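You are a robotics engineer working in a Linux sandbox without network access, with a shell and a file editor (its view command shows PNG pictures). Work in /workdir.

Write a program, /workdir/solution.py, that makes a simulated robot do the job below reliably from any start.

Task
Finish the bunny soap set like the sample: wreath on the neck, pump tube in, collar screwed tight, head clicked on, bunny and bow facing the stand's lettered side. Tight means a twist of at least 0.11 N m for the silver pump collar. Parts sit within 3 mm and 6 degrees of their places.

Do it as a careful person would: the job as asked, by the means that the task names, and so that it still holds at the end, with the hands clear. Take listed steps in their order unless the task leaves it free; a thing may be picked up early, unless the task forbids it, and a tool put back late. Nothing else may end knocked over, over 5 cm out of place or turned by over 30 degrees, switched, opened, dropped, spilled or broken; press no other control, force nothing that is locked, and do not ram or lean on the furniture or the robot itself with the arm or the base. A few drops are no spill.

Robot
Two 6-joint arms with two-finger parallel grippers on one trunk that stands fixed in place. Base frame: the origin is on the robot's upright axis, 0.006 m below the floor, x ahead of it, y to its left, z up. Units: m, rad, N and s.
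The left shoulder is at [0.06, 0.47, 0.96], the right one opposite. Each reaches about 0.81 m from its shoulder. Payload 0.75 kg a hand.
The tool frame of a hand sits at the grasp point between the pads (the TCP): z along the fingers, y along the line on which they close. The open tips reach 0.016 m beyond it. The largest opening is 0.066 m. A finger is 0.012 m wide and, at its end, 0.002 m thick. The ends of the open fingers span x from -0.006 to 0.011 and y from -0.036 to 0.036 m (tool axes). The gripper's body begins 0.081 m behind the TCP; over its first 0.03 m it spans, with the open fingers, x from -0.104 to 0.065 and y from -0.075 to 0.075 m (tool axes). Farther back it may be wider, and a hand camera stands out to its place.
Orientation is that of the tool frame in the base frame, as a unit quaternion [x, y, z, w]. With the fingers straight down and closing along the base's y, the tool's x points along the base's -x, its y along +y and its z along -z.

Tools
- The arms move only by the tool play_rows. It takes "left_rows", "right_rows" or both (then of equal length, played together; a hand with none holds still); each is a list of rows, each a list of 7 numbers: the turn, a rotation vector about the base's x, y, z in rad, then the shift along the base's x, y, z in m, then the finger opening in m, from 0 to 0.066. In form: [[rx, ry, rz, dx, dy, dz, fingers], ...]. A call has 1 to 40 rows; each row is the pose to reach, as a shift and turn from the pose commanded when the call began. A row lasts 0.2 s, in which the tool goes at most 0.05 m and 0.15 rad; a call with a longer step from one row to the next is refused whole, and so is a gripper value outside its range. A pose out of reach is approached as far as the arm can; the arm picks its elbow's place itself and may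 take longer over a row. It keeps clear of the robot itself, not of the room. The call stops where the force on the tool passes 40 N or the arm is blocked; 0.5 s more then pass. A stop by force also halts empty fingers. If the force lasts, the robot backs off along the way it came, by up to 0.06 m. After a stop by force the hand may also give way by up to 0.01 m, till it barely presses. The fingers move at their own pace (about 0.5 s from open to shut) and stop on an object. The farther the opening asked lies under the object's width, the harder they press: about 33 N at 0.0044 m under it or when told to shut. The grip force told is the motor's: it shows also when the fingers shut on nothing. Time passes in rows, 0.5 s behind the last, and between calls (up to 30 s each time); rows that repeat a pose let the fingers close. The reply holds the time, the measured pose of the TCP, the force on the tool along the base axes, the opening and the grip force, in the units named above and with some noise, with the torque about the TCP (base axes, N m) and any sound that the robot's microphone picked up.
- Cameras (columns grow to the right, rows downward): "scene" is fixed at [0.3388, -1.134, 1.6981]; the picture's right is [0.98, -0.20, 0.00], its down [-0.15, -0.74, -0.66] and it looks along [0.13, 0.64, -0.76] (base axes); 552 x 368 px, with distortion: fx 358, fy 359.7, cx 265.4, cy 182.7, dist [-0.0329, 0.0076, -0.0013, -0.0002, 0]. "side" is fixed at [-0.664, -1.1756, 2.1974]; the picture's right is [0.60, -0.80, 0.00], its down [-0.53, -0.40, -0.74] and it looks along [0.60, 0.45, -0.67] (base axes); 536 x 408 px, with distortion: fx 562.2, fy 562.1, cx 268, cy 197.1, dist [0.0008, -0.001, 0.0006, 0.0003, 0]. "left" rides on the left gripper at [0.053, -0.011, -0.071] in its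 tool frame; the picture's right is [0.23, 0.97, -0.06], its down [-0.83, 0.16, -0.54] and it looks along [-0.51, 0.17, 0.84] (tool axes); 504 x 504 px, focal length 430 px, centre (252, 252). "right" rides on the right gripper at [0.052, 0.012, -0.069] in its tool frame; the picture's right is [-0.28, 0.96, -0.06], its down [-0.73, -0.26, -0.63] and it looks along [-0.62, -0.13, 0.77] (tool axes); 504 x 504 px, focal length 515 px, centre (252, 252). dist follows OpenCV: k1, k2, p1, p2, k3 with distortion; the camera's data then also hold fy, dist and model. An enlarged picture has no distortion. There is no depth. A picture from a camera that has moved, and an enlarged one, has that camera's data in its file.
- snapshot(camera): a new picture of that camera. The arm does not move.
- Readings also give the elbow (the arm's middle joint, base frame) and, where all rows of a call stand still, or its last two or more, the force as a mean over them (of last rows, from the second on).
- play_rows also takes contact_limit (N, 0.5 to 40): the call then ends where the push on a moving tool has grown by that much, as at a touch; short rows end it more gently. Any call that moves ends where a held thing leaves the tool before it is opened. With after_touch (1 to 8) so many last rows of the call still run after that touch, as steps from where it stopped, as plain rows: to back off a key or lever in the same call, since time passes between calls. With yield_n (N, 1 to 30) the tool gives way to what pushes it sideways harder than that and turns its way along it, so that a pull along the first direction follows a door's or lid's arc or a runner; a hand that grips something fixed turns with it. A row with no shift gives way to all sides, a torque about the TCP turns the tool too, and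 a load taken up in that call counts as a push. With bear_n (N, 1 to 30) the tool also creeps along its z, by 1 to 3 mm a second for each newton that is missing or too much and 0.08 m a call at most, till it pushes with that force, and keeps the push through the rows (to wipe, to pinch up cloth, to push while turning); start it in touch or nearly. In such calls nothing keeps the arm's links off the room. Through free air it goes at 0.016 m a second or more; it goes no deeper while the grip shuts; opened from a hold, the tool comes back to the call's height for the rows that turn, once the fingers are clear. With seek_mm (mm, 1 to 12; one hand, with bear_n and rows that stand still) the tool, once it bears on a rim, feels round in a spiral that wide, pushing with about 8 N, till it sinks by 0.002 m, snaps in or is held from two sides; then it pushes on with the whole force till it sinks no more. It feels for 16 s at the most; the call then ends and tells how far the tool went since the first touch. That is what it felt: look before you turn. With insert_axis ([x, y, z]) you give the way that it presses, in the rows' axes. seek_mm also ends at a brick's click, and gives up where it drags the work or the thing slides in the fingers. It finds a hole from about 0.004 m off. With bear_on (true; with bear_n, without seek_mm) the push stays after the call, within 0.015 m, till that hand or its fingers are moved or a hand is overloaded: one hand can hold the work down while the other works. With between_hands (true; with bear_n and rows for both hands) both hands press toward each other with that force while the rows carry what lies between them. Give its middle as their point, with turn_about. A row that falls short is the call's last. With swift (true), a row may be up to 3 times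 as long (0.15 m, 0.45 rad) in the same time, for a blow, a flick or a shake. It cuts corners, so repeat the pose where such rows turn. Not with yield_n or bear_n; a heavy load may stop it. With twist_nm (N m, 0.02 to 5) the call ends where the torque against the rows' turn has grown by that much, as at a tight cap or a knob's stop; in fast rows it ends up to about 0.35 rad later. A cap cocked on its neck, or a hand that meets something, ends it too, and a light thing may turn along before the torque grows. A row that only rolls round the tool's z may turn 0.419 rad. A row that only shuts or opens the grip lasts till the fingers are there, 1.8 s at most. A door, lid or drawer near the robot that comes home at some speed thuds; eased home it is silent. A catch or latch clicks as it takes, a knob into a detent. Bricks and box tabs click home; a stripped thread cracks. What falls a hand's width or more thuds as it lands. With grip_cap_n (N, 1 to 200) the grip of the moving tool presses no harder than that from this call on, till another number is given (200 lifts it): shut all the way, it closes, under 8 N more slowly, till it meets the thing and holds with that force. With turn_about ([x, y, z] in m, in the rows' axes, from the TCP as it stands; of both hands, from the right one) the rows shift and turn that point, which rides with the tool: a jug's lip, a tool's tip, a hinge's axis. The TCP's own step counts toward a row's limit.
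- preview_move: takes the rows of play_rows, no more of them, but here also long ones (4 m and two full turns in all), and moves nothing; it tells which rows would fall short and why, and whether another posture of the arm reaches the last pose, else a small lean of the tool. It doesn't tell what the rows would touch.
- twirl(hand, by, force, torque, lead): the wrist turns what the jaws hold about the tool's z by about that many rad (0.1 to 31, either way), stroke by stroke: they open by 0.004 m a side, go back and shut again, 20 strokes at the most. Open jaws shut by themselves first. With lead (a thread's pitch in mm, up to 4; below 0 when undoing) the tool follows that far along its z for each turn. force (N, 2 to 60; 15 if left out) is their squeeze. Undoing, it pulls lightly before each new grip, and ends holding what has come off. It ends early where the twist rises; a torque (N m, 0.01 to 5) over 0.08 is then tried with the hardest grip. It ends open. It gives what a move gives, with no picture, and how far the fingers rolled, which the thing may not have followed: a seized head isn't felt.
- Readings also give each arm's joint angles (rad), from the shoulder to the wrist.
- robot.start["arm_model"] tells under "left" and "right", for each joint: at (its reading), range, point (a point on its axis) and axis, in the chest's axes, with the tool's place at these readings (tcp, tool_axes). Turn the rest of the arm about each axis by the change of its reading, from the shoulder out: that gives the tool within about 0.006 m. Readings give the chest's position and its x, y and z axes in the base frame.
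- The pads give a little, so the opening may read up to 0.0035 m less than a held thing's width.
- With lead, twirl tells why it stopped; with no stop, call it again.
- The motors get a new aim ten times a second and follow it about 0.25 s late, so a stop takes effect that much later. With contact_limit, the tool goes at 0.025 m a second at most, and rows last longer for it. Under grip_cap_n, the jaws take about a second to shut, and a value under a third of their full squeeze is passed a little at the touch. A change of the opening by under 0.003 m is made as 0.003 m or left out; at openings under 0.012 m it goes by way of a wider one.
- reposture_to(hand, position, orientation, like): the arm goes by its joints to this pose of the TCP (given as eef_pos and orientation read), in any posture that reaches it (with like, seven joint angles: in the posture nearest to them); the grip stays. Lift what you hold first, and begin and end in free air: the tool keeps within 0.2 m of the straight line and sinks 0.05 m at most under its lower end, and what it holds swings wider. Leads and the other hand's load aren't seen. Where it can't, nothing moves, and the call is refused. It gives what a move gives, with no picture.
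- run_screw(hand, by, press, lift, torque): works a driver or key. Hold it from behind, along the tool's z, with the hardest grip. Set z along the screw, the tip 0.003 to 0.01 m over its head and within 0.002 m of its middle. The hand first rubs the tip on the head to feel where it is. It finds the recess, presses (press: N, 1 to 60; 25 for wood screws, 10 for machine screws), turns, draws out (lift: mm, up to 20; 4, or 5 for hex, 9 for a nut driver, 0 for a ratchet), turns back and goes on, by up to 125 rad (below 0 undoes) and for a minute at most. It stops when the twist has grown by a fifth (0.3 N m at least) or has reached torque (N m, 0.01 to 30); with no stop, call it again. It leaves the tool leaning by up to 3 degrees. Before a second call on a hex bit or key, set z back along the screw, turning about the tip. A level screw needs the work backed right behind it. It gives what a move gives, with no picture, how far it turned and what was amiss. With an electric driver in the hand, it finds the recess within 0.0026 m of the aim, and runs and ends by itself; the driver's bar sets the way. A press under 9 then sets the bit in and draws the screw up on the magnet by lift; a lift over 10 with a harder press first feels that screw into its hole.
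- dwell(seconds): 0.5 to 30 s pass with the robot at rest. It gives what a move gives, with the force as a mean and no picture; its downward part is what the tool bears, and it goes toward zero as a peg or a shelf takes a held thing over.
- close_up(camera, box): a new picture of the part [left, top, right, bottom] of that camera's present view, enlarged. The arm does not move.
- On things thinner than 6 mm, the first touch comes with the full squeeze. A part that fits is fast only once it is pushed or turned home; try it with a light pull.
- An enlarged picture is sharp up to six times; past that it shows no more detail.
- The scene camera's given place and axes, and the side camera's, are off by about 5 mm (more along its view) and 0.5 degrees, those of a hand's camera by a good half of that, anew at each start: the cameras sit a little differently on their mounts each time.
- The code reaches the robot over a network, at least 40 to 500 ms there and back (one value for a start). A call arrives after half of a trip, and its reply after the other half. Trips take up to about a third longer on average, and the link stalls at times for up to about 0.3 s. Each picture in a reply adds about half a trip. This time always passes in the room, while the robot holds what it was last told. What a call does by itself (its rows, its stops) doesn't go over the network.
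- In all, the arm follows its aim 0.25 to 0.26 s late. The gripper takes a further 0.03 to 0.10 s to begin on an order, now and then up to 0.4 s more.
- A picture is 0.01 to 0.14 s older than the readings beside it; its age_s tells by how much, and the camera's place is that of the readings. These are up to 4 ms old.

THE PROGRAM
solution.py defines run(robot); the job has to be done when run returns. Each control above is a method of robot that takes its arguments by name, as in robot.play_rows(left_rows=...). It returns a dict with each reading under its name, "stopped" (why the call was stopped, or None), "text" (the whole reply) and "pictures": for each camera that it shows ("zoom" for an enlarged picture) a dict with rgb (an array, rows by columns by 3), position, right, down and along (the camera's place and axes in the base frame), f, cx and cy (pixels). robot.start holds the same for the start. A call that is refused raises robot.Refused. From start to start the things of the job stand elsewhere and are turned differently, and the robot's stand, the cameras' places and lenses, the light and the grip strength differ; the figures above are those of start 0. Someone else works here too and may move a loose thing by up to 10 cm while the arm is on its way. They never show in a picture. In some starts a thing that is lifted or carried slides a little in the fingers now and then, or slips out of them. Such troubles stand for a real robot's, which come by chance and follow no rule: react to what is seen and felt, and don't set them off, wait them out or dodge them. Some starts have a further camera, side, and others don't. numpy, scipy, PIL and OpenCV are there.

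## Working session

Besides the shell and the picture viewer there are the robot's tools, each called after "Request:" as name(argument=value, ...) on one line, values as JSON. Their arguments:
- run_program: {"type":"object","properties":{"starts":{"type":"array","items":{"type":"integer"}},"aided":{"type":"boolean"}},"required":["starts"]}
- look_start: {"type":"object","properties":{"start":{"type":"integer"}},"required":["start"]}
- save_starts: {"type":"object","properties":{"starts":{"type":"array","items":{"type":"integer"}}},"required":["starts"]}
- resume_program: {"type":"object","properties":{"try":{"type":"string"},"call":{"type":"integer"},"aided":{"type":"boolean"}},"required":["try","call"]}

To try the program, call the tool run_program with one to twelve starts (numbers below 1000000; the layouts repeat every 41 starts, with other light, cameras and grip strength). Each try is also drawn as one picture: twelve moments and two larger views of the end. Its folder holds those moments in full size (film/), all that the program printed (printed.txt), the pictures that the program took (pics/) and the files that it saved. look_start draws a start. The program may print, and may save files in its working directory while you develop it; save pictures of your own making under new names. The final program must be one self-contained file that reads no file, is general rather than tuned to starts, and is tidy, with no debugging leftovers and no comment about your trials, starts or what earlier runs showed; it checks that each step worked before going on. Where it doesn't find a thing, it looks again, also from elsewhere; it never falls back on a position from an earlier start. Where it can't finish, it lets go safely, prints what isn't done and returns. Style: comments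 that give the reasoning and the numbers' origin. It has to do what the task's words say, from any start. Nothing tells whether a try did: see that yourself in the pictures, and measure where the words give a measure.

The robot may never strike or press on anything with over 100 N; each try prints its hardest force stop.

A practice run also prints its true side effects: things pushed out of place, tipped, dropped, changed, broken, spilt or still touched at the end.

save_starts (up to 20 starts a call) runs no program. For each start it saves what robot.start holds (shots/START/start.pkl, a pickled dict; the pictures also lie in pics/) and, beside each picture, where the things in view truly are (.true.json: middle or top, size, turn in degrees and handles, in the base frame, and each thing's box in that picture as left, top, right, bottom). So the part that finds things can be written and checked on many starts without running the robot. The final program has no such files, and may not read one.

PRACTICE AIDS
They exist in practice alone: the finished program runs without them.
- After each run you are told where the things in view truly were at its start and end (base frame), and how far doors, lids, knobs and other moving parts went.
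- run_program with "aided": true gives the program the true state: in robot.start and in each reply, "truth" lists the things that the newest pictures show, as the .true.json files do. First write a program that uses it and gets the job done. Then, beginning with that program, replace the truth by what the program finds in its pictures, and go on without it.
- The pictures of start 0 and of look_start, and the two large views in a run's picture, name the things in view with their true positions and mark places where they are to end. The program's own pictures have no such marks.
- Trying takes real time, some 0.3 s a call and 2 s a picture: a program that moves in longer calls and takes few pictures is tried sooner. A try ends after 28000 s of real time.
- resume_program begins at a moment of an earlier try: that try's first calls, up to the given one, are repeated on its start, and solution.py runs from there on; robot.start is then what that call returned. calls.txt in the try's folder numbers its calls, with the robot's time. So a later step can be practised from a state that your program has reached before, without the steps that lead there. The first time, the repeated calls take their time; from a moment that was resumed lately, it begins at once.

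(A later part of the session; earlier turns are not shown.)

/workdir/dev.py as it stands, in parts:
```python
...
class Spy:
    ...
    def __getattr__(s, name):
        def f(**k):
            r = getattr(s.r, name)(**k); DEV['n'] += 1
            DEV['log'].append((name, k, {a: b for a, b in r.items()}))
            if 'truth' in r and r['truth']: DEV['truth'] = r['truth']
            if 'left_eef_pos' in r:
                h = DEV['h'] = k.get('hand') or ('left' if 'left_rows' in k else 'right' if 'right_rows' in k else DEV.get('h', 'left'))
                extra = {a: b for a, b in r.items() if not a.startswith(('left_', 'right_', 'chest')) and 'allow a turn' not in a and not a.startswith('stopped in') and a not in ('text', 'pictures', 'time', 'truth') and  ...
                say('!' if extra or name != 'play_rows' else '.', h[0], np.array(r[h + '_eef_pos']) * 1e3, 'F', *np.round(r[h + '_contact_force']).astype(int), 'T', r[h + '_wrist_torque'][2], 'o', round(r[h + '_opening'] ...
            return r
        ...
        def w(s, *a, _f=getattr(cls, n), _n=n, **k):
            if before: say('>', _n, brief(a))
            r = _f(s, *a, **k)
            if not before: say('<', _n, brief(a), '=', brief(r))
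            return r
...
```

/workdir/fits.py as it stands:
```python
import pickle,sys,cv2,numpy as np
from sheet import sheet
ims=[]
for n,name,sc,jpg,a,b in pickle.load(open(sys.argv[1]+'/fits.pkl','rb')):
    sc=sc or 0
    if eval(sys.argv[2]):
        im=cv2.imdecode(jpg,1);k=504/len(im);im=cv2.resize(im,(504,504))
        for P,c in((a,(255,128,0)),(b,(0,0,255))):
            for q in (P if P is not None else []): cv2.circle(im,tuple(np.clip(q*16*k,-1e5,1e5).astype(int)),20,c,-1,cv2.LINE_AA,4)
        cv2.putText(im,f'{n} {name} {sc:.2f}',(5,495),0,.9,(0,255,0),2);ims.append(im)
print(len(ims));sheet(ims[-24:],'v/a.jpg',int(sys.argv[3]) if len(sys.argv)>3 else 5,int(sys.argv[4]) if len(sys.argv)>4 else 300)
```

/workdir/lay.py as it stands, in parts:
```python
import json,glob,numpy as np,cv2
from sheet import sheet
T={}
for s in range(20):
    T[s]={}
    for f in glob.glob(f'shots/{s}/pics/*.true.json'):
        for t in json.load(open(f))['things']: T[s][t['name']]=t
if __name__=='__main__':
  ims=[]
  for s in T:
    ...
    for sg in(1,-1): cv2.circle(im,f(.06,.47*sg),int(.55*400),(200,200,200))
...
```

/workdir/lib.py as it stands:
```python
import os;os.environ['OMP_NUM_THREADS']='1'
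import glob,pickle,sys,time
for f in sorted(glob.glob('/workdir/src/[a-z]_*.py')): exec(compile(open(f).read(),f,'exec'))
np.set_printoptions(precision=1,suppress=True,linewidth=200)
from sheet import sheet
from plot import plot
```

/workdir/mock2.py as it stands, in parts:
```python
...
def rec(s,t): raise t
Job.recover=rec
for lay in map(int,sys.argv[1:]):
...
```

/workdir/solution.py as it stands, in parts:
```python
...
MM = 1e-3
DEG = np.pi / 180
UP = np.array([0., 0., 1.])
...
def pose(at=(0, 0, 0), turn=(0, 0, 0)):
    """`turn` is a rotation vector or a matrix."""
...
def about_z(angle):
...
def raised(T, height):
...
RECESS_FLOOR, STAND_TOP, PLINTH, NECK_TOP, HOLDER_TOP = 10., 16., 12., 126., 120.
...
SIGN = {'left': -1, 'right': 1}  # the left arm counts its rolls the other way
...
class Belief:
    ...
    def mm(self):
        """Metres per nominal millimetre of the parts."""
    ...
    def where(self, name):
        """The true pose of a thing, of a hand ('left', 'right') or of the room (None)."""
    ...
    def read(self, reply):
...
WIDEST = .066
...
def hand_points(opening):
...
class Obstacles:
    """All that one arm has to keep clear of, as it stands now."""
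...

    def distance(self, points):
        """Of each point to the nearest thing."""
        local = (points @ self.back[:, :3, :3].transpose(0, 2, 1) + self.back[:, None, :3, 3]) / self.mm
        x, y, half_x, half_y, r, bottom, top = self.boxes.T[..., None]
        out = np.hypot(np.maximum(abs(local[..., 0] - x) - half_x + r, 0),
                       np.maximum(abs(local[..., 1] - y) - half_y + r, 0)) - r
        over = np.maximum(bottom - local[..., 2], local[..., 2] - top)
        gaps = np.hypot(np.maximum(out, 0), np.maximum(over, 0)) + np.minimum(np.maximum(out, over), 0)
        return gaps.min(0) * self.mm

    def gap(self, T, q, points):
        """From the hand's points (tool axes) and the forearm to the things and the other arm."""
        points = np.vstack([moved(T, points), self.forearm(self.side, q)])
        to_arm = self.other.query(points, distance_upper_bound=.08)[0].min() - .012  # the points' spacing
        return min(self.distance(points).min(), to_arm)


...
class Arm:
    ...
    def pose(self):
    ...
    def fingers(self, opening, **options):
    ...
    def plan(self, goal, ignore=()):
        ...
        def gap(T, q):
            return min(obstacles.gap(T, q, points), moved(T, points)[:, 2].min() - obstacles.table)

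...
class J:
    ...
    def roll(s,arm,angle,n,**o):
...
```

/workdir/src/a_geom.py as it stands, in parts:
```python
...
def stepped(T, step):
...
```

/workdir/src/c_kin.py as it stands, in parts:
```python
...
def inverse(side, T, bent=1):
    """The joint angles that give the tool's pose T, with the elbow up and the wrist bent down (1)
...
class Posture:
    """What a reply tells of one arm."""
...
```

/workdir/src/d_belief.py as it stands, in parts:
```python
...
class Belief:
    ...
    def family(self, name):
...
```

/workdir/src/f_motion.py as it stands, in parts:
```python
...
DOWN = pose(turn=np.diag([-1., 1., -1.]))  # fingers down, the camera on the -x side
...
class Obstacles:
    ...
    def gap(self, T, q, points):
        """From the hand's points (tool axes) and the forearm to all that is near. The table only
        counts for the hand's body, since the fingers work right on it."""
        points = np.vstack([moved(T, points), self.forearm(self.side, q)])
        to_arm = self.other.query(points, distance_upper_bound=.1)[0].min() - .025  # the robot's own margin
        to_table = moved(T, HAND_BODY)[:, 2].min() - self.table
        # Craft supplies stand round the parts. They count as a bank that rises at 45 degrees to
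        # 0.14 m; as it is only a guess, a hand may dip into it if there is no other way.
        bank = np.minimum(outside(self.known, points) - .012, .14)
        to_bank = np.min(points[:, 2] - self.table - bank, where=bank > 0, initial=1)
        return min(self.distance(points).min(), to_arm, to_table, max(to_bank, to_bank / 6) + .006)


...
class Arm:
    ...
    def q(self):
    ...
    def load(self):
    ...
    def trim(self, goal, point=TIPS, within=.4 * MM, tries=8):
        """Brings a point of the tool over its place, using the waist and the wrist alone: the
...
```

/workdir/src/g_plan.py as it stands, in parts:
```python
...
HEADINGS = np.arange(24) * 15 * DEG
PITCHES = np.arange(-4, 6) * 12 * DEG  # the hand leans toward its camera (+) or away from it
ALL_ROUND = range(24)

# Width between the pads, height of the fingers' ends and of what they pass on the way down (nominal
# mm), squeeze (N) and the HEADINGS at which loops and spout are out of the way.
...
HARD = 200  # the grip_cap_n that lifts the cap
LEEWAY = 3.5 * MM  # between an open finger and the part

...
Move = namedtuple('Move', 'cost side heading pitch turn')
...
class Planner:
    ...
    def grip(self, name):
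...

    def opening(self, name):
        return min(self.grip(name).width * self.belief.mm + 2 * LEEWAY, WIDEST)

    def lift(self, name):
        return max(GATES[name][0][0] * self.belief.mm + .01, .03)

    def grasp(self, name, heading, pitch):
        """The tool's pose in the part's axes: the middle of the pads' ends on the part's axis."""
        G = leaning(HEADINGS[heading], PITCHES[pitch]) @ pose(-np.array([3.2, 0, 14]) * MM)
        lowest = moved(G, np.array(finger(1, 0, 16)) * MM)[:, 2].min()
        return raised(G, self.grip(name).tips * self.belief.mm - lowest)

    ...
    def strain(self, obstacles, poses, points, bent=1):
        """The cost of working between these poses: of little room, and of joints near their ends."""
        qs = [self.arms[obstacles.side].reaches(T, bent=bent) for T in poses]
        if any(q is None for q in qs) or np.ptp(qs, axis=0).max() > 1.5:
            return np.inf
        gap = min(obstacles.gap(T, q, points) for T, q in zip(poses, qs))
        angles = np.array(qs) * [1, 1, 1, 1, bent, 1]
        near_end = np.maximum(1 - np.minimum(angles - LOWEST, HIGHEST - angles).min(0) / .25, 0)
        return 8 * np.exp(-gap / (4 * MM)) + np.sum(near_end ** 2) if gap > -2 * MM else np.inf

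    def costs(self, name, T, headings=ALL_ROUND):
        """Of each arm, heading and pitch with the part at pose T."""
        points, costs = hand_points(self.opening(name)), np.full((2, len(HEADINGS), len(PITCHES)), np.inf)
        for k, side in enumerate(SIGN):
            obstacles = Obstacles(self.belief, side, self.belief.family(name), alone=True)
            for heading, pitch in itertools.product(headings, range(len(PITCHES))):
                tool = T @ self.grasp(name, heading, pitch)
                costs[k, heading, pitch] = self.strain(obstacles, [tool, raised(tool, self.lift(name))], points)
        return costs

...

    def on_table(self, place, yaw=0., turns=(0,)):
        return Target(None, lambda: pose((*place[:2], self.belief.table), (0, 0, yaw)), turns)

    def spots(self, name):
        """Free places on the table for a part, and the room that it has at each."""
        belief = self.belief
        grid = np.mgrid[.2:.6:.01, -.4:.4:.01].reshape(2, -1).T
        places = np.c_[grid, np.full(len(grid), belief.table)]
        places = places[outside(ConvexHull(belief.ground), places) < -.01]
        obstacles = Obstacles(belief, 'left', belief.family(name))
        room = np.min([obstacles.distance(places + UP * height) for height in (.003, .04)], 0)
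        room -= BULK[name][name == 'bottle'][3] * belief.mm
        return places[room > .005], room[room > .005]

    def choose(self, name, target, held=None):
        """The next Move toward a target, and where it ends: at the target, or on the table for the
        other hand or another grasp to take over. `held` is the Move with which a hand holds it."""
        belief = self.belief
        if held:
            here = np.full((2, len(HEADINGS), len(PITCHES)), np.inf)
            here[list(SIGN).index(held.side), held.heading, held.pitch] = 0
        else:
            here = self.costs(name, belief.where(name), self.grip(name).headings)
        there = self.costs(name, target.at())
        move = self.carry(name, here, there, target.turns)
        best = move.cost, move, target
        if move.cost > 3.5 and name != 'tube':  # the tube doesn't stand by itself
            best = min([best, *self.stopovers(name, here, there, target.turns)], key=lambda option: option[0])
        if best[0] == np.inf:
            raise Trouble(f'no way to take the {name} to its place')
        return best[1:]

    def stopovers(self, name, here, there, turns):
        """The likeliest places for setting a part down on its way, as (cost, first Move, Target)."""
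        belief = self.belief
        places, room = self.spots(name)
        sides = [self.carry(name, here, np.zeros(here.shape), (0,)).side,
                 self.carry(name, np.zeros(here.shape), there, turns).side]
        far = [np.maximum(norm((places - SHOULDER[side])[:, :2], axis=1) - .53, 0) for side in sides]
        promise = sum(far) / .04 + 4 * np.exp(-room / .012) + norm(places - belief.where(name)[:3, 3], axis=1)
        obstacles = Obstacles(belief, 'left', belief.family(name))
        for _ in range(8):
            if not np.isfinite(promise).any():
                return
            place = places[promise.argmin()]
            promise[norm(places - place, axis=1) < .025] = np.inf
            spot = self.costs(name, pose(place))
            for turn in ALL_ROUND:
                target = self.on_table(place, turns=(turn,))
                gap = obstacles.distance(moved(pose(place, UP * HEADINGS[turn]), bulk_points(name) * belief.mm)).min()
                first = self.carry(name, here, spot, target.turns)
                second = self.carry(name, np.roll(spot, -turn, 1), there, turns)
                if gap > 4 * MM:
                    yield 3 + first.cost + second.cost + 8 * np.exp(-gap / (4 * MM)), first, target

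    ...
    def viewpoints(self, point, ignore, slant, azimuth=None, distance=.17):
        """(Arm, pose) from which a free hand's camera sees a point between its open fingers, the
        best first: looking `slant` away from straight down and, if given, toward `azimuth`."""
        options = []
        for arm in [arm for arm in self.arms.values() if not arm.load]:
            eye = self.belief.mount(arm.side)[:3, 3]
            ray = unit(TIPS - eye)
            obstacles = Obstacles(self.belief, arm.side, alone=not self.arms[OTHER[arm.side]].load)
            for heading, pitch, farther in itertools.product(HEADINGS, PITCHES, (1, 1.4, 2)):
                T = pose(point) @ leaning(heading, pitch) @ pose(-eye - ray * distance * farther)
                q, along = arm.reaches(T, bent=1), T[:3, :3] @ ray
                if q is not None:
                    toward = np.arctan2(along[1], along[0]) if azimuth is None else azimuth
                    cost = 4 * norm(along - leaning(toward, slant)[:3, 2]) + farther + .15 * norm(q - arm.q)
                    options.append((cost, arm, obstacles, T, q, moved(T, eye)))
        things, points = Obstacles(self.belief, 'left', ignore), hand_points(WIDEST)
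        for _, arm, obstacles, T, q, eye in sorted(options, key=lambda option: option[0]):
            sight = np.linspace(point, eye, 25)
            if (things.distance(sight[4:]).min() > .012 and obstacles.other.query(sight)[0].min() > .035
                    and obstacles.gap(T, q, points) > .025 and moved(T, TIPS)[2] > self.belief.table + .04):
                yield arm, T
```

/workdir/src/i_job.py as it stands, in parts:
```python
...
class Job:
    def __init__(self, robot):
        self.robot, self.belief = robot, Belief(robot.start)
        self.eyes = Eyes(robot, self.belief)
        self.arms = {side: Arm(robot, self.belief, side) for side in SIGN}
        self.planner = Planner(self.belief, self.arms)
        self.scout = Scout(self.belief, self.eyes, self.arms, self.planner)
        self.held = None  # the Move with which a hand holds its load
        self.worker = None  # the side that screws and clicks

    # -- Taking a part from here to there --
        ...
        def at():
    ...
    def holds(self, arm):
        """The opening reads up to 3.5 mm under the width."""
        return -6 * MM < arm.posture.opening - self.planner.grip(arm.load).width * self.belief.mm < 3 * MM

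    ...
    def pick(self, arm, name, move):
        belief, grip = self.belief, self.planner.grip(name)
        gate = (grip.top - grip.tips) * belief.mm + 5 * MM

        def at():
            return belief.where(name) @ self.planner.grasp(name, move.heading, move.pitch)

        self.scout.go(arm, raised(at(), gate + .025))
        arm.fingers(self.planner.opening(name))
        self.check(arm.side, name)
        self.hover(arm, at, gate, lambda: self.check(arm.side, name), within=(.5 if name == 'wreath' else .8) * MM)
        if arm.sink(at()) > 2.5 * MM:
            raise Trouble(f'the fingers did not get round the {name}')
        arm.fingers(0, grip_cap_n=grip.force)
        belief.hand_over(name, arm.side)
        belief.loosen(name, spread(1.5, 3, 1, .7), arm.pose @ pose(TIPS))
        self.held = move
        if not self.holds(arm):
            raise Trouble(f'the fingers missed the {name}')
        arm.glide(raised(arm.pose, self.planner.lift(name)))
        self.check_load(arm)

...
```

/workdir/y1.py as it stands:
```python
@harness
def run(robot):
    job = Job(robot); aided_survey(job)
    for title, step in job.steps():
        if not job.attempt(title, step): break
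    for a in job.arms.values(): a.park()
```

```bash
cd /workdir && sed -i 's/^Job.recover=rec/Job.recover=rec;Arm.PLAY=Arm.PLAY*0/' mock2.py && cat > mm.sh <<'E'
#!/bin/bash
( python3 mock2.py $(seq $1 2 $2) & python3 mock2.py $(seq $(($1+1)) 2 $2); wait ) 2>&1 | grep -v "^[a-z ']*:" | sort -n
E
chmod +x mm.sh; ./mm.sh 0 19
```

```text
0 239 20s wreath:l12c2.7 B bottle:l12c0.2->T tube:l-12c5.1 collar:l0c1.2 B bow:r0c0.1->T bow:l24c5.7 head:r24c1.4 soap:r24c6.3 bottle:l36c1.4
1 227 20s wreath:l0c2.1 B tube:l0c4.6 collar:r12c0.2->T collar:l0c1.1 B bow:l0c4.9 head:l-24c1.5 soap:l24c6.2 bottle:l-12c0.2
2 224 21s wreath:l0c2.3 B bottle:l0c0.0->T tube:l0c4.3 collar:l-36c3.0 B bow:l0c5.0 head:l0c0.7 soap:l24c6.7 bottle:l-12c0.2
3 125 10s wreath:l12c2.3 B bottle:l0c0.0->T tube:l12c5.2 collar:l0c1.1 B FAIL no way to take the bow to its place put_on>bring>choose
4 200 17s wreath:l12c2.8 B tube:l0c4.3 collar:l24c1.9 B bow:l0c6.0 head:l-12c0.6 soap:l-24c6.7 bottle:l0c0.1
5 183 17s wreath:l-12c2.7 B tube:l0c4.3 collar:l0c1.0 B bow:l0c4.7 head:r0c0.0->T head:l0c0.4 FAIL no way to take the soap to its place put_on>bring>choose
6 238 20s wreath:l0c2.0 B bottle:l0c0.0->T tube:l0c4.6 collar:r24c1.7 B bow:l-12c5.9 head:r24c1.7 soap:r12c0.3->T soap:l-24c6.2 bottle:l12c0.2
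7 240 21s wreath:l0c2.1 B tube:l0c4.6 collar:l24c1.8 B bow:r0c0.0->T bow:l0c4.8 head:l0c0.7 soap:r12c0.2->T soap:l24c6.7 bottle:l24c0.6
8 240 21s wreath:l0c2.1 B tube:l-12c5.0 collar:l0c1.1 B bow:r0c0.0->T bow:l0c5.0 head:r0c0.0->T head:l0c0.5 soap:r-12c5.7 bottle:l-12c0.3
9 256 21s wreath:l24c2.9 B bottle:l12c0.2->T tube:l0c4.5 collar:l24c2.0 B bow:r0c0.1->T bow:l12c5.0 head:r0c0.0->T head:l0c0.6 soap:r12c5.7 bottle:r36c1.4
10 220 17s wreath:l0c2.3 B bottle:l0c0.0->T tube:l0c4.8 collar:l24c1.8 B bow:l0c5.0 head:l-12c1.5 soap:r0c5.6 bottle:l12c0.5
11 227 17s wreath:l12c2.4 B tube:l24c4.0 collar:l0c1.1 B bow:l-24c6.9 head:l12c0.7 soap:r36c7.3 bottle:l-12c0.2->T bottle:r12c0.2
12 243 23s wreath:l0c2.1 B bottle:l0c0.0->T tube:l0c4.9 collar:l12c1.6 B bow:r0c1.3->T bow:l12c5.2 head:l0c0.5 soap:l-12c6.0 bottle:l-12c0.3
13 231 20s wreath:l0c2.2 B tube:l0c4.7 collar:l0c1.1 B bow:l0c4.9 head:l-12c1.5 soap:r0c10.2 bottle:l0c0.0->T bottle:r12c0.2
14 244 25s wreath:l12c3.1 B tube:l-12c4.3 collar:l24c1.7 B bow:l0c4.8 head:r0c0.0->T head:l0c0.4 soap:r0c5.3 bottle:l0c0.0->T bottle:r-12c0.2
15 238 24s wreath:l12c2.3 B bottle:l0c0.0->T tube:l0c4.8 collar:l12c1.3 B bow:l0c5.2 head:l12c0.8 soap:r12c2.0->T soap:l0c5.6 bottle:l0c0.0
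16 242 22s wreath:l0c2.2 B bottle:l0c0.0->T tube:l0c4.8 collar:l0c1.1 B bow:r0c0.2->T bow:l0c5.0 head:l0c0.7 soap:l0c5.6 bottle:l0c0.0
17 222 24s wreath:r48c5.3 B tube:l0c4.4 collar:l0c1.0 B bow:l-12c5.0 head:r-24c2.0->T head:l0c0.4 soap:r-12c5.6 bottle:r-48c3.2
18 227 17s wreath:l0c2.1 B tube:l12c5.0 collar:l36c3.1 B bow:l-24c6.2 head:l0c0.5 soap:r0c0.3->T soap:r24c6.3 bottle:l-48c3.1
19 222 18s wreath:l12c2.4 B bottle:l12c0.2->T tube:l0c4.3 collar:r48c3.9 B bow:l0c4.8 head:l24c1.1 soap:l-12c5.9 bottle:l-36c1.4
```

```bash
cd /workdir && cat > ed.py <<'E'
import glob
def F(f): return glob.glob(f'/workdir/src/{f}_*.py')[0] if len(f)==1 else f
def sub(f,a,b,n=1):
    f=F(f);s=open(f).read();assert s.count(a)==n or (n==0 and a in s),(f,a,s.count(a));open(f,'w').write(s.replace(a,b))
def cut(f,a,b,new):
    """replace from a up to (not including) b; b=None: to the end"""
    f=F(f);s=open(f).read();assert s.count(a)==1,(f,a,s.count(a));i=s.index(a);j=len(s) if b is None else s.index(b,i+1);open(f,'w').write(s[:i]+new+s[j:])
E
python3 - <<'E'
from ed import *
cut('f','    def distance(self, points):','        local =','''    def distances(self, points):
        """From each box to each point."""
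''')
sub('f','''        return gaps.min(0) * self.mm
''','''        return gaps * self.mm
''')
sub('f','def gap(self, T, q, points):','def gaps(self, T, q, points):')
sub('f','return min(self.distance(points).min(), to_arm, to_table, max(to_bank, to_bank / 6) + .006)','return np.r_[self.distances(points).min(1), to_arm, to_table, max(to_bank, to_bank / 6) + .006]')
sub('f','min(obstacles.gap(T, q, points),','min(*obstacles.gaps(T, q, points),')
sub('g','gap = min(obstacles.gap(T, q, points) for T, q in zip(poses, qs))','gaps = np.min([obstacles.gaps(T, q, points) for T, q in zip(poses, qs)], 0)')
sub('g','return 8 * np.exp(-gap / (4 * MM)) + np.sum(near_end ** 2) if gap > -2 * MM else np.inf','return np.sum(8 * np.exp(-gaps / (4 * MM))) + np.sum(near_end ** 2) if gaps.min() > -MM else np.inf')
sub('g','obstacles.distance(places + UP * height) for','obstacles.distances(places + UP * height).min(0) for')
sub('g','obstacles.distance(moved','obstacles.distances(moved')
sub('g','things.distance(','things.distances(')
sub('g','obstacles.gap(T, q, points) > .025','obstacles.gaps(T, q, points).min() > .025')
cut('g','# Width between the pads','HARD =','''# Height of the fingers' ends and of what they pass on the way down (nominal mm), squeeze (N), and the
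# width between the pads for each of the HEADINGS at which loops and spout are out of the way.
Grip = namedtuple('Grip', 'tips top force widths')
GRIPS = {
    'wreath': Grip(1, 12, 8, dict.fromkeys(ALL_ROUND, 58.4)),
    'tube': Grip(5, 37, 12, dict.fromkeys(ALL_ROUND, 14.8)),
    'collar': Grip(5, 16, 15, dict.fromkeys(ALL_ROUND, 33.3)),
    'bow': Grip(2, 14, 8, {6: 23, 18: 23, 0: 29.3, 12: 29.3}),
    'head': Grip(5, 18, 15, dict.fromkeys((23, 0, 1, 11, 12, 13), 22)),
    'soap': Grip(10, 20, 6, {0: 35.4, 12: 35.4, 6: 50, 18: 50}),
    'bottle': Grip(116.5, NECK_TOP, 30, dict.fromkeys(ALL_ROUND, 25.2)),
}
''')
cut('g','    def opening(self','    def lift','''    def width(self, name, heading):
        return self.grip(name).widths[heading] * self.belief.mm

    def opening(self, name, heading=0):
        return min(self.width(name, heading) + 2 * LEEWAY, WIDEST)

''')
sub('g','''        return raised(G, self.grip(name).tips * self.belief.mm - lowest)''','''        middle = -3.1 if name == 'bow' and heading in (0, 12) else 0  # between ring and knot
        return pose(np.array([0, middle, self.grip(name).tips]) * self.belief.mm - UP * lowest) @ G''')
cut('g','    def costs(self','    def on_table','''    def costs(self, name, T, turns=(0,)):
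        """Of each turn, arm, heading and pitch, with the part at the pose T and turned so."""
        costs, known = np.full((len(turns), 2, len(HEADINGS), len(PITCHES)), np.inf), {}
        for k, side in enumerate(SIGN):
            obstacles = Obstacles(self.belief, side, self.belief.family(name), alone=True)
            for (n, turn), (heading, width) in itertools.product(enumerate(turns), self.grip(name).widths.items()):
                alike = side, (turn + heading) % len(HEADINGS), width
                if alike not in known:
                    points = hand_points(self.opening(name, heading))
                    tools = [T @ about_z(HEADINGS[turn]) @ self.grasp(name, heading, pitch)
                             for pitch in range(len(PITCHES))]
                    known[alike] = [self.strain(obstacles, [A, raised(A, self.lift(name))], points) for A in tools]
                costs[n, k, heading] = known[alike]
        return costs

    def carry(self, name, here, there, turns):
        """The best Move from the costs where the part is to the costs of the turns where it goes."""
        widths = np.array([self.grip(name).widths.get(heading, np.inf) for heading in ALL_ROUND])
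        own = (PITCHES / (30 * DEG)) ** 2 + 2 * (widths > widths.min())[:, None]
        if name == 'bow':  # leaning toward the front, the fingers would crush the loops
            own[np.outer(np.sin(HEADINGS), PITCHES) > .01] = np.inf
        total = here + own + there
        turn, side, heading, pitch = np.unravel_index(total.argmin(), total.shape)
        return Move(total.min(), list(SIGN)[side], heading, pitch, turns[turn])

''')
sub('g',"here = self.costs(name, belief.where(name), self.grip(name).headings)","here = self.costs(name, belief.where(name))[0]")
sub('g',"there = self.costs(name, target.at())","there = self.costs(name, target.at(), target.turns)")
sub('g',"if move.cost > 3.5 and","if move.cost > here.min() + there.min() + STOPOVER and")
sub('g',"yield 3 + first.cost","yield STOPOVER + first.cost")
sub('g',"LEEWAY = ","STOPOVER = 3  # the cost of setting a part down on its way\nLEEWAY = ")
cut('g',"        sides = [self.carry","        far =","        sides = [list(SIGN)[costs.min((1, 2)).argmin()] for costs in (here, there.min(0))]\n")
sub('g',"spot = self.costs(name, pose(place))","spot = self.costs(name, pose(place), ALL_ROUND)")
sub('g',"self.carry(name, here, spot, target.turns)","self.carry(name, here, spot[[turn]], target.turns)")
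sub('g',"np.roll(spot, -turn, 1)","spot[turn]")
sub('i',"self.planner.grip(arm.load).width * self.belief.mm < 3 * MM","self.planner.width(arm.load, self.held.heading) < 3 * MM")
sub('i',"""        arm.fingers(self.planner.opening(name))
        self.check""","""        arm.fingers(self.planner.opening(name, move.heading))
        self.check""")
sub('i',"""        self.held = None
        arm.fingers(self.planner.opening(name))
""","""        opening, self.held = self.planner.opening(name, self.held.heading), None
        arm.fingers(opening)
""")
E
./mm.sh 0 19 | grep "FAIL\|Error\|^[35] "; cat > b.sh <<'E'
#!/bin/bash
cat src/[a-z]_*.py dev.py ${1:-y1.py} > solution.py && python3 -m py_compile solution.py
E
chmod +x b.sh; ./b.sh
```

```text
3 218 15s wreath:l12c2.4 B bottle:l0c0.0->T tube:l-12c5.4 collar:l0c3.6 B bow:l24c14.5 head:l0c0.8 soap:l0c3.8 bottle:l-12c0.2
5 184 11s wreath:l-12c2.8 B tube:l0c4.4 collar:l0c2.8 B bow:l0c8.7 head:r0c0.1->T head:l0c0.5 FAIL no way to take the soap to its place put_on>bring>choose
```

Request:
run_program(starts=[1], aided=true)

```text
start 1: the program ran to its end; ended at 529 s after 352 calls; force stops 0; side effects: the hand isn't clear of set head; picture: runs/024_start1/film.png
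truly, at the start (base frame, m): marble soap stand middle [0.479, 0.028, 0.776], turned -75.0 degrees; small bunny bottle middle [0.453, 0.182, 0.83], turned 12.0 degrees; paper rose wreath middle [0.339, 0.148, 0.773], turned -119.0 degrees; white pump tube middle [0.414, 0.298, 0.849], turned -40.0 degrees; purple satin bow middle [0.326, 0.071, 0.774], turned 126.0 degrees; oval guest soap middle [0.35, -0.027, 0.778], turned -68.0 degrees; silver pump collar middle [0.329, -0.245, 0.776], turned 47.0 degrees; silver pump head middle [0.33, -0.142, 0.777], turned -97.0 degrees; tall pump holder middle [0.414, 0.298, 0.827], turned -75.0 degrees; sample soap set middle [0.425, -0.195, 0.868], turned -71.0 degrees; scalloped paper plate middle [0.639, 0.172, 0.817], turned -66.0 degrees; glitter jar lid middle [0.445, 0.521, 0.879], turned -34.0 degrees; sealed sequin box middle [0.591, 0.366, 0.783], turned -101.0 degrees; black plastic tray middle [0.591, 0.366, 0.773], turned -101.0 degrees; glitter jar middle [0.445, 0.521, 0.825], turned -34.0 degrees; paint bottle cap middle [0.626, 0.503, 1.001], turned -29.0 degrees
truly, at the end (base frame, m): marble soap stand middle [0.479, 0.028, 0.776], turned -75.0 degrees; small bunny bottle middle [0.454, 0.184, 0.83], turned 10.0 degrees; paper rose wreath middle [0.455, 0.184, 0.877], turned 68.0 degrees; white pump tube middle [0.454, 0.184, 0.855], turned -109.0 degrees; purple satin bow middle [0.454, 0.181, 0.905], turned 9.0 degrees; oval guest soap middle [0.35, -0.027, 0.778], turned -68.0 degrees; silver pump collar middle [0.454, 0.184, 0.89], turned -150.0 degrees; silver pump head middle [0.33, -0.142, 0.777], turned -97.0 degrees; sample soap set middle [0.425, -0.195, 0.868], turned -71.0 degrees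; flat paintbrush middle [0.671, -0.142, 0.772], turned -24.0 degrees; scalloped paper plate middle [0.639, 0.172, 0.817], turned -66.0 degrees; tall pump holder middle [0.414, 0.298, 0.827], turned -75.0 degrees
truly, parts that move: white craft case lid turns from 0 (shut) to 105 (open) degrees: -0 at the start, -0 to -0 on the way, -0 at the end
head on: the fingers did not get round the head
                                        ~~~~~~~~^^^^^^^^^^^^^^^^
  File "solution.py", line 1754, in attempt
    self.recover(trouble)
    ~~~~~~~~~~~~^^^^^^^^^
  File "solution.py", line 1820, in w
    r = _f(s, *a, **k)
  File "solution.py", line 1729, in recover
    raise trouble
  File "solution.py", line 1750, in attempt
    step()
    ~~~~^^
  File "solution.py", line 1740, in <lambda>
    ('head on', lambda: self.put_on('head')),
                        ~~~~~~~~~~~^^^^^^^^
  File "solution.py", line 1580, in put_on
    arm = self.bring(name, self.seat(name))
  File "solution.py", line 1565, in bring
    self.pick(arm, name, move)
    ~~~~~~~~~^^^^^^^^^^^^^^^^^
  File "solution.py", line 1820, in w
    r = _f(s, *a, **k)
  File "solution.py", line 1505, in pick
    raise Trouble(f'the fingers did not get round the {name}')
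<run_path>.Trouble: the fingers did not get round the head
```

```bash
cd /workdir && r=runs/024_start1; grep "DONE\|error\|bunny\|sink\|stopped" $r/dev.txt | cut -c1-150 | sed 's/(\[[^]]*\])//' | awk '/sink/{printf "%s:%.1f ",$1,$NF*1000;next}{print}'; grep -c "trim.*False" $r/dev.txt; grep " fit " $r/dev.txt | awk '$4<0.55||$6>25{printf "%s:%s:%s/%s ",$1,$3,$4,$6}'; echo; grep -B22 Traceback $r/dev.txt | cut -c1-120; tail -1 $r/dev.txt
```

```text
45:-1.5 60:-2.5 64:0.0 68 < error (wreath) = (0.4649 0.9465)
68 DONE wreath on the neck ('bottle', 0.453, 0.182, 0.768, 12.0, 0) ('wreath', 0.453, 0.182, 0.871, 70.0, 0)
68 DONE bottle within both hands' reach ('bottle', 0.453, 0.182, 0.768, 12.0, 0)
89:-0.5 102:0.5 111:-1.4 115:-0.0 119 < error (tube) = (0.7775 0.3732)
119 DONE pump tube in ('bottle', 0.453, 0.182, 0.768, 12.0, 0) ('tube', 0.452, 0.181, 0.78, -107.0, 0)
134:-1.5 145:0.5 145:0.5 165:-0.6 178:0.5 193:0.3 193:-0.7 197 < error (collar) = (3.458 0.2408)
197 DONE collar on ('bottle', 0.455, 0.183, 0.768, 12.0, 0) ('collar', 0.455, 0.183, 0.886, -46.0, 0)
232:-0.3 256:-1.2 260 ! l [454.2 184.4 902.9] F 0 0 6 T -0.04 o 32.2 33 {'twist_nm': 0.1} {'stopped': 'stopped in row 39 (left hand): the torque grew by the amount aske
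272 < error (collar) = (0.8436 0.5723)
272 DONE collar screwed tight ('bottle', 0.454, 0.184, 0.768, 10.0, 0) ('collar', 0.454, 0.184, 0.882, -150.0, 0)
272 CHECKPOINT bunny_found
282 < bunny (<<run_path>.Picture object at 0x7fefb30cde20>) = None
286 < bunny (<<run_path>.Picture object at 0x7fefb30cda30>) = None
292 < bunny (<<run_path>.Picture object at 0x7fefb30cdfd0>) = -0.05896
298 < bunny (<<run_path>.Picture object at 0x7fefb30ce330>) = 0.001622
298 DONE bunny found ('bottle', 0.454, 0.184, 0.768, 10.0, 0)
309:-0.9 324:-2.5 332:-0.9 333:0.1 337 < error (bow) = (0.5855 1.213)
337 DONE bow on ('bottle', 0.454, 0.184, 0.768, 10.0, 0) ('bow', 0.454, 0.181, 0.898, 9.0, 0)
352:12.0 2
52:wreath:0.45/2 97:wreath:0.54/1 100:wreath:0.53/1 119:wreath:0.52/0 197:wreath:0.54/9 197:collar:0.31/29 206:wreath:0.41/5 206:collar:0.47/17 208:wreath:0.42/2 208:collar:0.43/2 210:wreath:0.38/3 210:collar:0.39/8 219:wreath:0.51/1 219:tube:0.50/4 219:collar:0.34/17 222:collar:0.28/16 241:bottle:0.47/7 241:wreath:0.51/4 272:wreath:0.48/14 281:wreath:0.47/4 285:wreath:0.38/2 291:wreath:0.36/1 291:collar:0.48/0 297:wreath:0.47/2 318:wreath:0.53/0 318:tube:-0.01/0 318:collar:0.45/3 321:wreath:0.50/1 321:tube:0.29/0 321:collar:0.42/1 327:wreath:0.42/0 327:tube:0.43/2 327:collar:0.23/0 337:wreath:0.39/0 337:collar:0.51/0 
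337 DONE bow on ('bottle', 0.454, 0.184, 0.768, 10.0, 0) ('bow', 0.454, 0.181, 0.898, 9.0, 0)
337 CHECKPOINT head_on
337 < choose (head bottle None) = (left/h195/p-24/t0/c1.7 bottle)
337 > pick (left head left/h195/p-24/t0/c1.7)
338 ! l [453.2 183.1 986.7] F 1 0 -2 T 0.01 o 30.0 0  {'head pan, tilt': [0.033, 0.785]}
339 ! l [ 325.8 -110.4  999.1] F -2 2 1 T -0.04 o 30.0 0  {'head pan, tilt': [0.033, 0.785]}
340 ! l [ 327.2 -104.6  833.6] F 0 -1 2 T -0.04 o 30.0 0  {'head pan, tilt': [0.033, 0.785]}
341 ! l [ 327.2 -104.6  833.4] F 0 -2 2 T -0.06 o 30.0 0  {'head pan, tilt': [0.033, 0.785]}
342 fit head 0.78 chi 1 0.8d 0.9mm
343 ! l [ 332.3 -120.8  814.7] F -5 8 1 T -0.02 o 30.0 0  {'head pan, tilt': [0.033, 0.785]}
344 ! l [ 330.9 -116.9  802.6] F 2 -5 1 T -0.05 o 30.0 0  {'head pan, tilt': [0.033, 0.785]}
345 fit head 0.75 chi 0 0.6d 0.2mm
346 ! l [ 329.3 -118.2  802.6] F 1 -1 2 T -0.03 o 30.0 0  {'head pan, tilt': [0.033, 0.785]}
347 ! l [ 329.5 -120.6  803.5] F 3 -4 2 T -0.02 o 30.0 0  {'head pan, tilt': [0.033, 0.785]}
348 ! l [ 329.9 -119.3  803. ] F -1 0 0 T 0.05 o 30.0 0  {'head pan, tilt': [0.033, 0.785]}
349 ! l [ 332.  -117.9  802.5] F 1 -1 0 T -0.01 o 30.0 0  {'head pan, tilt': [0.033, 0.785]}
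350 ! l [ 331.5 -119.3  801.2] F 2 -6 0 T -0.07 o 30.0 0  {'head pan, tilt': [0.033, 0.785]}
350 < trim ([ 330.5 -118.4  800.7] [ 3.6  0.  16. ] 0.0008) = True
351 ! l [ 331.4 -121.8  802.3] F -4 10 2 T 0.02 o 30.0 0  {'head pan, tilt': [0.033, 0.785]}
352 ! l [ 331.7 -122.6  803.5] F -4 7 0 T 0.03 o 30.0 0  {'head pan, tilt': [0.033, 0.785]}
352 < sink ([ 330.5 -118.4  788.4]) = 0.01199
352 > recover (the fingers did not get round the head)
352 Traceback (most recent call last):
352 wall 665.4309585094452 cpu 24.231060776
```

View /workdir/runs/024_start1/film.png

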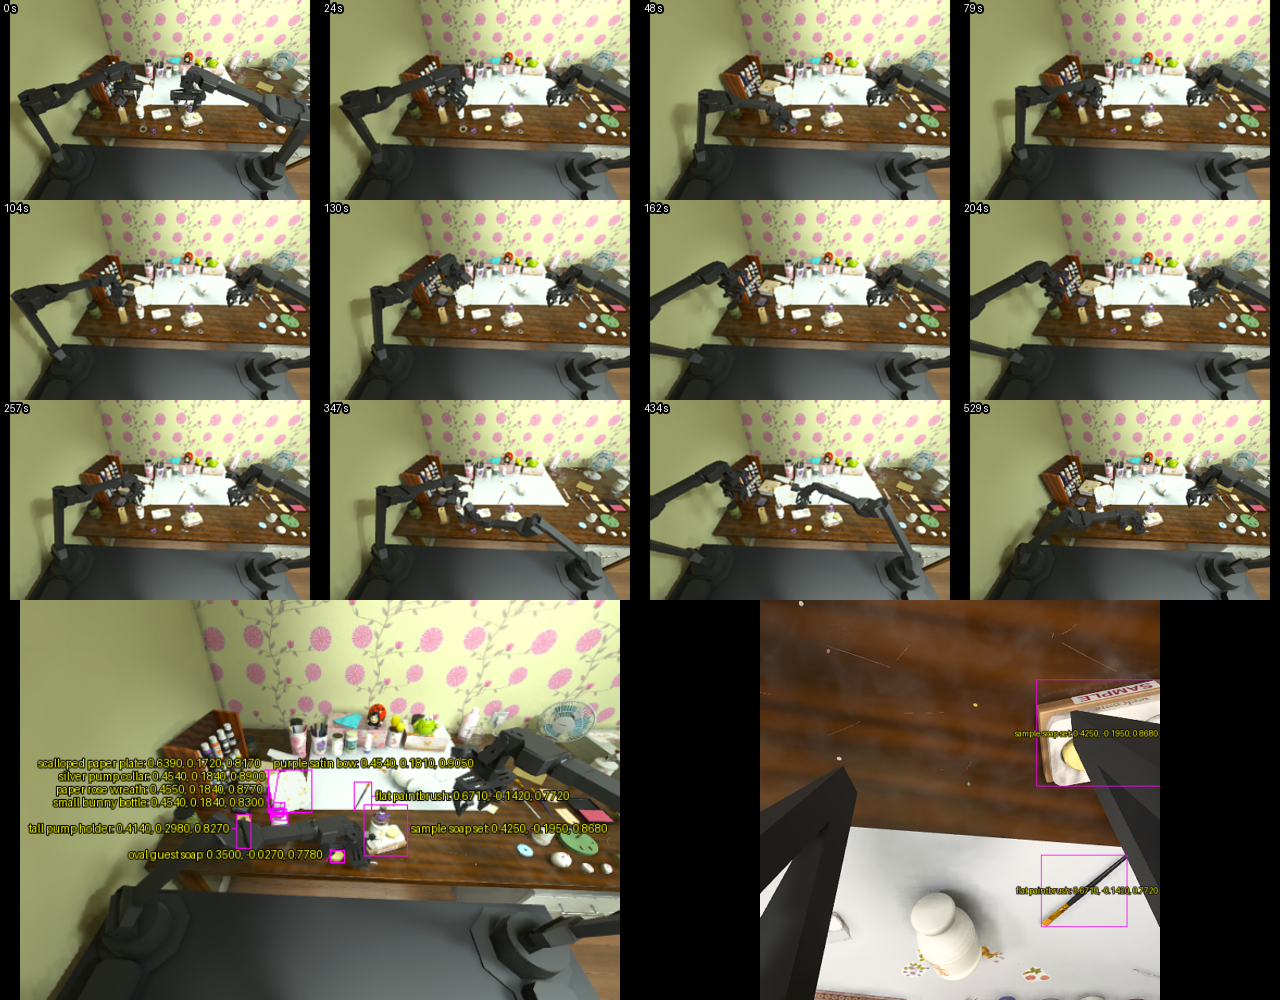

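```bash
cd /workdir && sed -i "s/and not a.startswith('stopped in')/and not a.startswith(('stopped in', 'head pan'))/" dev.py; r=runs/024_start1; sed -i "s/ {'head pan.*//; s/ ! \([lr]\)/ . \1/" $r/dev.txt; awk '($1>=189&&$1<=194||$1>=232&&$1<=239||$1>=257&&$1<=267)&&$2=="."' $r/dev.txt | cut -c1-70; python3 fits.py $r "n in(197,210,222,318,327) and name in('collar','wreath')"
```

```text
189 . l [453.2 182.6 914.7] F -2 2 0 T 0.02 o 32.2 12 
190 . l [453.5 183.  914.7] F -1 1 1 T -0.02 o 32.2 13 
191 . l [456.  183.7 910.5] F -2 1 1 T 0.02 o 32.2 13 
192 . l [455.4 184.4 907.2] F 1 0 2 T -0.01 o 32.2 13 
193 . l [455.6 185.4 906.1] F -8 5 -2 T 0.03 o 32.2 12 
194 . l [456.1 185.9 906.2] F -2 2 0 T -0.02 o 40.3 0 
232 . l [455.9 182.1 908.5] F 0 -1 2 T -0.01 o 47.4 0 
233 . l [455.5 181.6 908.5] F -3 2 0 T 0.04 o 32.2 33 {'grip_cap_n': 2
234 . l [455.5 181.6 908.4] F -1 0 4 T 0.02 o 32.2 33 
235 . l [455.4 181.6 908.4] F -1 0 3 T 0.04 o 32.2 33 
236 . l [454.5 183.2 906.6] F 2 -2 6 T 0.01 o 32.6 34 {'twist_nm': 0.1
237 . l [455.  183.1 904.8] F -3 3 2 T 0.03 o 32.2 33 {'twist_nm': 0.1
238 . l [454.4 184.2 904.8] F -7 4 -1 T -0.02 o 32.2 33 
239 . l [454.4 184.  904.8] F -1 1 -1 T -0.02 o 47.4 0 
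257 . l [452.9 185.  903.9] F -4 2 0 T 0.02 o 32.2 33 {'grip_cap_n': 2
258 . l [452.9 184.9 903.8] F -2 2 7 T -0.03 o 32.2 33 
259 . l [452.9 185.  903.8] F 0 -1 6 T 0.0 o 32.2 33 
260 . l [454.2 184.4 902.9] F 0 0 6 T -0.04 o 32.2 33 {'twist_nm': 0.1
261 . l [454.2 184.4 902.9] F -1 1 4 T 0.08 o 32.2 33 
262 . l [453.7 184.8 902.9] F -5 2 -2 T 0.21 o 32.2 32 
263 . l [454.  184.6 903. ] F 2 -1 -1 T 0.27 o 32.2 33 
264 . l [454.3 184.6 903. ] F -1 0 0 T 0.26 o 32.2 33 
265 . l [454.2 184.5 903. ] F -4 3 -1 T -0.04 o 32.2 34 
266 . l [454.2 184.5 903. ] F -3 2 0 T -0.02 o 32.2 33 
267 . l [454.2 184.9 902.8] F -3 2 -1 T 0.04 o 47.4 0 
10
```

View /workdir/v/a.jpg

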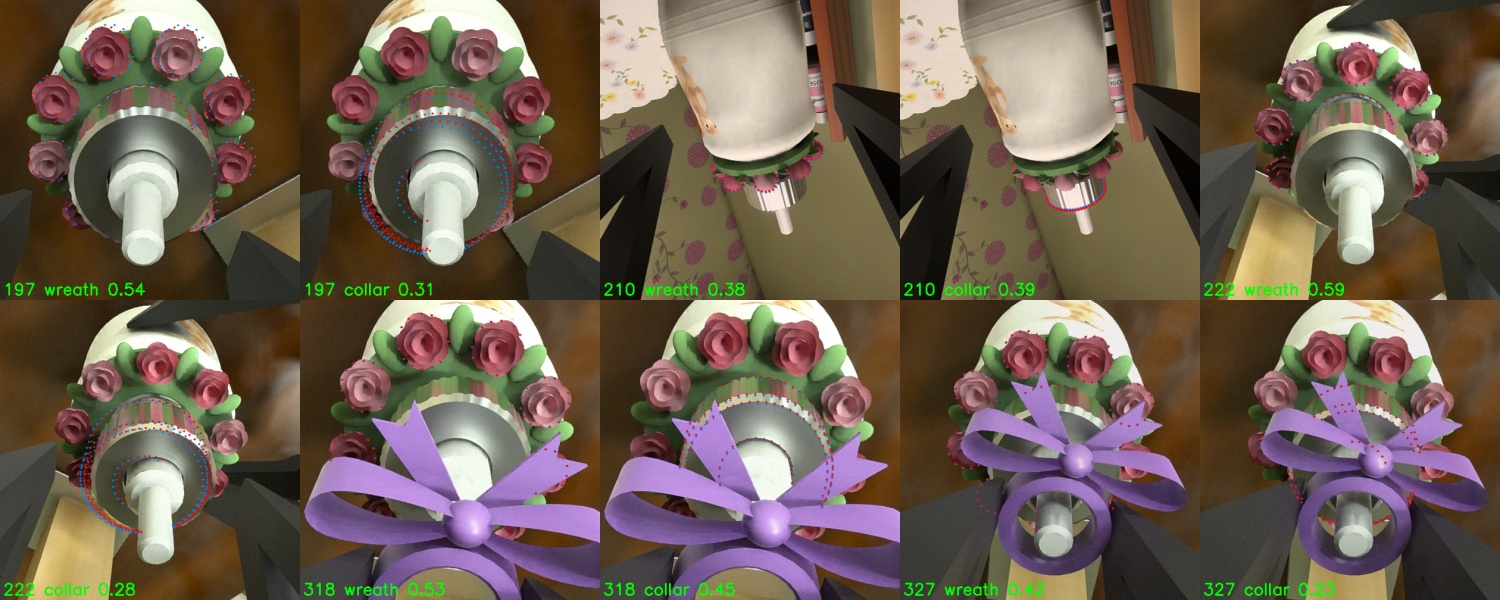

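```bash
cd /workdir && cat > jl.py <<'E'
from lib import *
def series(run,h):
    L=pickle.load(open(run+'/log.pkl','rb'));p=Posture(L['start'],h);C=pose(p.read[:3,3]+UP*.005,DOWN[:3,:3]);out=[]
    for n,(nm,k,r) in enumerate(L['log']):
        if 'left_eef_pos' not in r: continue
        p=Posture(r,h);b=np.sign(p.q[4])
        if nm=='reposture_to' and k['hand']==h: C=pose(k['position'],Rotation.from_quat(k['orientation']).as_matrix())
        if h+'_rows' not in k: continue
        path=[inverse(h,stepped(C,np.array(w[:6])),b) for w in k[h+'_rows']];C=stepped(C,np.array(k[h+'_rows'][-1][:6]))
        if r['stopped']: C=p.read;path=[inverse(h,C,b)]
        out.append((n+1,path,inverse(h,p.read,b),p))
    return out
if __name__=='__main__':
    S=series(sys.argv[1],sys.argv[2]);f=lambda v:' '.join(f'{x*1e3:5.1f}' for x in v[:5])
    for a,b in zip(S,S[1:]):
        if int(sys.argv[3])<=b[0]<=int(sys.argv[4]): print(b[0],len(b[1]),'dcmd',f(b[1][-1]-a[1][-1]),'| dq',f(b[2]-a[2]),'| lead',f(b[1][-1]-b[2]))
E
python3 jl.py runs/024_start1 left 174 193;python3 jl.py runs/024_start1 left 319 333
```

```text
174 2 dcmd  -2.8   1.8  41.7  -3.3 -33.9 | dq  -4.3  -0.2  35.6   0.2 -35.4 | lead  -5.0  -2.7  -7.0   4.3   4.1
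177 3 dcmd   2.0   7.3  11.7  -4.8 -16.4 | dq   0.5   5.9   7.1  -4.7  -8.6 | lead  -3.6  -1.3  -2.4   4.1  -3.6
178 3 dcmd   1.3   4.7  16.1   4.6 -22.7 | dq  -0.8   7.9   9.2   1.0 -18.9 | lead  -1.4  -4.5   4.5   7.7  -7.3
179 3 dcmd   2.2   8.9  41.2   2.4 -50.2 | dq   4.3   6.0  40.9  -0.9 -45.2 | lead  -3.5  -1.7   4.7  11.0 -12.3
180 2 dcmd  -2.6   9.3  13.7   2.4 -25.0 | dq   0.1   7.8  19.4   1.0 -29.1 | lead  -6.3  -0.2  -1.0  12.3  -8.2
183 1 dcmd  -1.1   0.1  -0.1  -0.5  -2.2 | dq  -3.5  -0.0   8.8   5.6 -10.6 | lead  -3.9  -0.1  -9.9   6.3   0.2
184 1 dcmd   1.1   0.0   0.0  -6.0  -3.4 | dq   0.0  -0.1  -0.7  -1.0  -6.3 | lead  -2.8   0.1  -9.2   1.2   3.1
185 1 dcmd   1.1   0.0   0.0  -4.3   3.6 | dq  -1.0   0.8  -1.0  -2.8   1.2 | lead  -0.7  -0.7  -8.1  -0.3   5.5
186 1 dcmd   1.9   0.0  -0.0  -0.6   3.7 | dq   1.1  -0.3   0.4  -3.8   2.6 | lead   0.0  -0.4  -8.5   3.0   6.6
187 1 dcmd   0.9   0.0  -0.0   4.1  -0.6 | dq   3.1  -0.3   0.7   0.9   2.2 | lead  -2.2  -0.2  -9.3   6.2   3.9
188 1 dcmd  -1.4  -0.0   0.0   3.1  -4.9 | dq   0.9   3.4  -0.5  -0.9   3.4 | lead  -4.5  -3.5  -8.7  10.2  -4.5
189 1 dcmd  -2.3  -0.0   0.1   4.0  -5.9 | dq  -0.3   3.6  -4.9   6.6  -2.3 | lead  -6.5  -7.2  -3.8   7.6  -8.1
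190 1 dcmd  -2.2   0.0  -0.0  -3.7   1.0 | dq  -0.3  -0.6   1.0  -1.9  -1.3 | lead  -8.4  -6.6  -4.8   5.7  -5.8
191 3 dcmd  -1.6   7.2  12.2  -5.7 -18.4 | dq  -2.6   5.5   5.5  -3.8 -17.2 | lead  -7.3  -4.8   1.9   3.8  -7.0
192 2 dcmd   1.2   3.2   8.9   1.9  -4.5 | dq  -0.4   0.3  10.9   0.0 -11.3 | lead  -5.7  -2.0  -0.1   5.6  -0.3
193 1 dcmd  -2.5  -4.7  -4.4  -2.0  -6.1 | dq  -1.2   2.1   0.2  -1.9   1.3 | lead  -7.1  -8.9  -4.6   5.5  -7.6
319 2 dcmd   7.4  10.8  16.8  -9.4 -17.8 | dq   8.2   3.0  23.4  -4.5 -22.8 | lead  -3.4 -19.2  53.2  13.4 -56.6
322 3 dcmd  -0.7  12.6   3.2  -1.0  -8.7 | dq   1.9  16.4   7.7  -1.4  -6.1 | lead  -6.0 -23.0  48.7  13.8 -59.2
323 2 dcmd  -2.8   1.9  13.9   1.3 -26.6 | dq   0.6   3.5   0.9  -0.9 -18.5 | lead  -9.4 -24.6  61.7  16.0 -67.3
324 2 dcmd  -3.4  -8.0  13.0   3.1  -8.1 | dq  -0.9   1.3  15.0  -0.6  -8.4 | lead -11.8 -34.0  59.6  19.8 -67.0
325 1 dcmd  -2.2  10.0  16.0   4.3 -24.4 | dq  -2.7   0.0  17.5   2.8 -25.3 | lead -11.3 -24.0  58.1  21.2 -66.1
328 1 dcmd  -1.8  -0.0   0.0   4.7  -0.2 | dq  -3.4  -0.2   4.5   6.1  -6.1 | lead  -9.6 -23.8  53.6  19.9 -60.2
329 3 dcmd   0.8 -13.7  28.6   0.4 -37.6 | dq  -1.7  -0.9  33.0   6.6 -37.9 | lead  -7.1 -36.5  49.3  13.6 -60.0
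330 2 dcmd   2.7  15.3   8.5 -11.2 -18.9 | dq   2.4   0.6   4.9 -10.0 -14.2 | lead  -6.8 -21.9  52.8  12.4 -64.6
331 1 dcmd  -0.0   3.8   3.6   7.6  -4.6 | dq  -0.2   0.1   2.3   0.3  -4.4 | lead  -6.7 -18.2  54.1  19.7 -64.9
332 1 dcmd   0.2   3.7   1.3   4.7  -0.3 | dq  -0.5   2.9   3.9   2.2  -6.7 | lead  -6.0 -17.4  51.4  22.3 -58.5
333 1 dcmd   0.7   3.7   2.9   1.4  -2.1 | dq   0.9   3.0   1.9   1.8   1.3 | lead  -6.2 -16.7  52.5  21.9 -61.9
```

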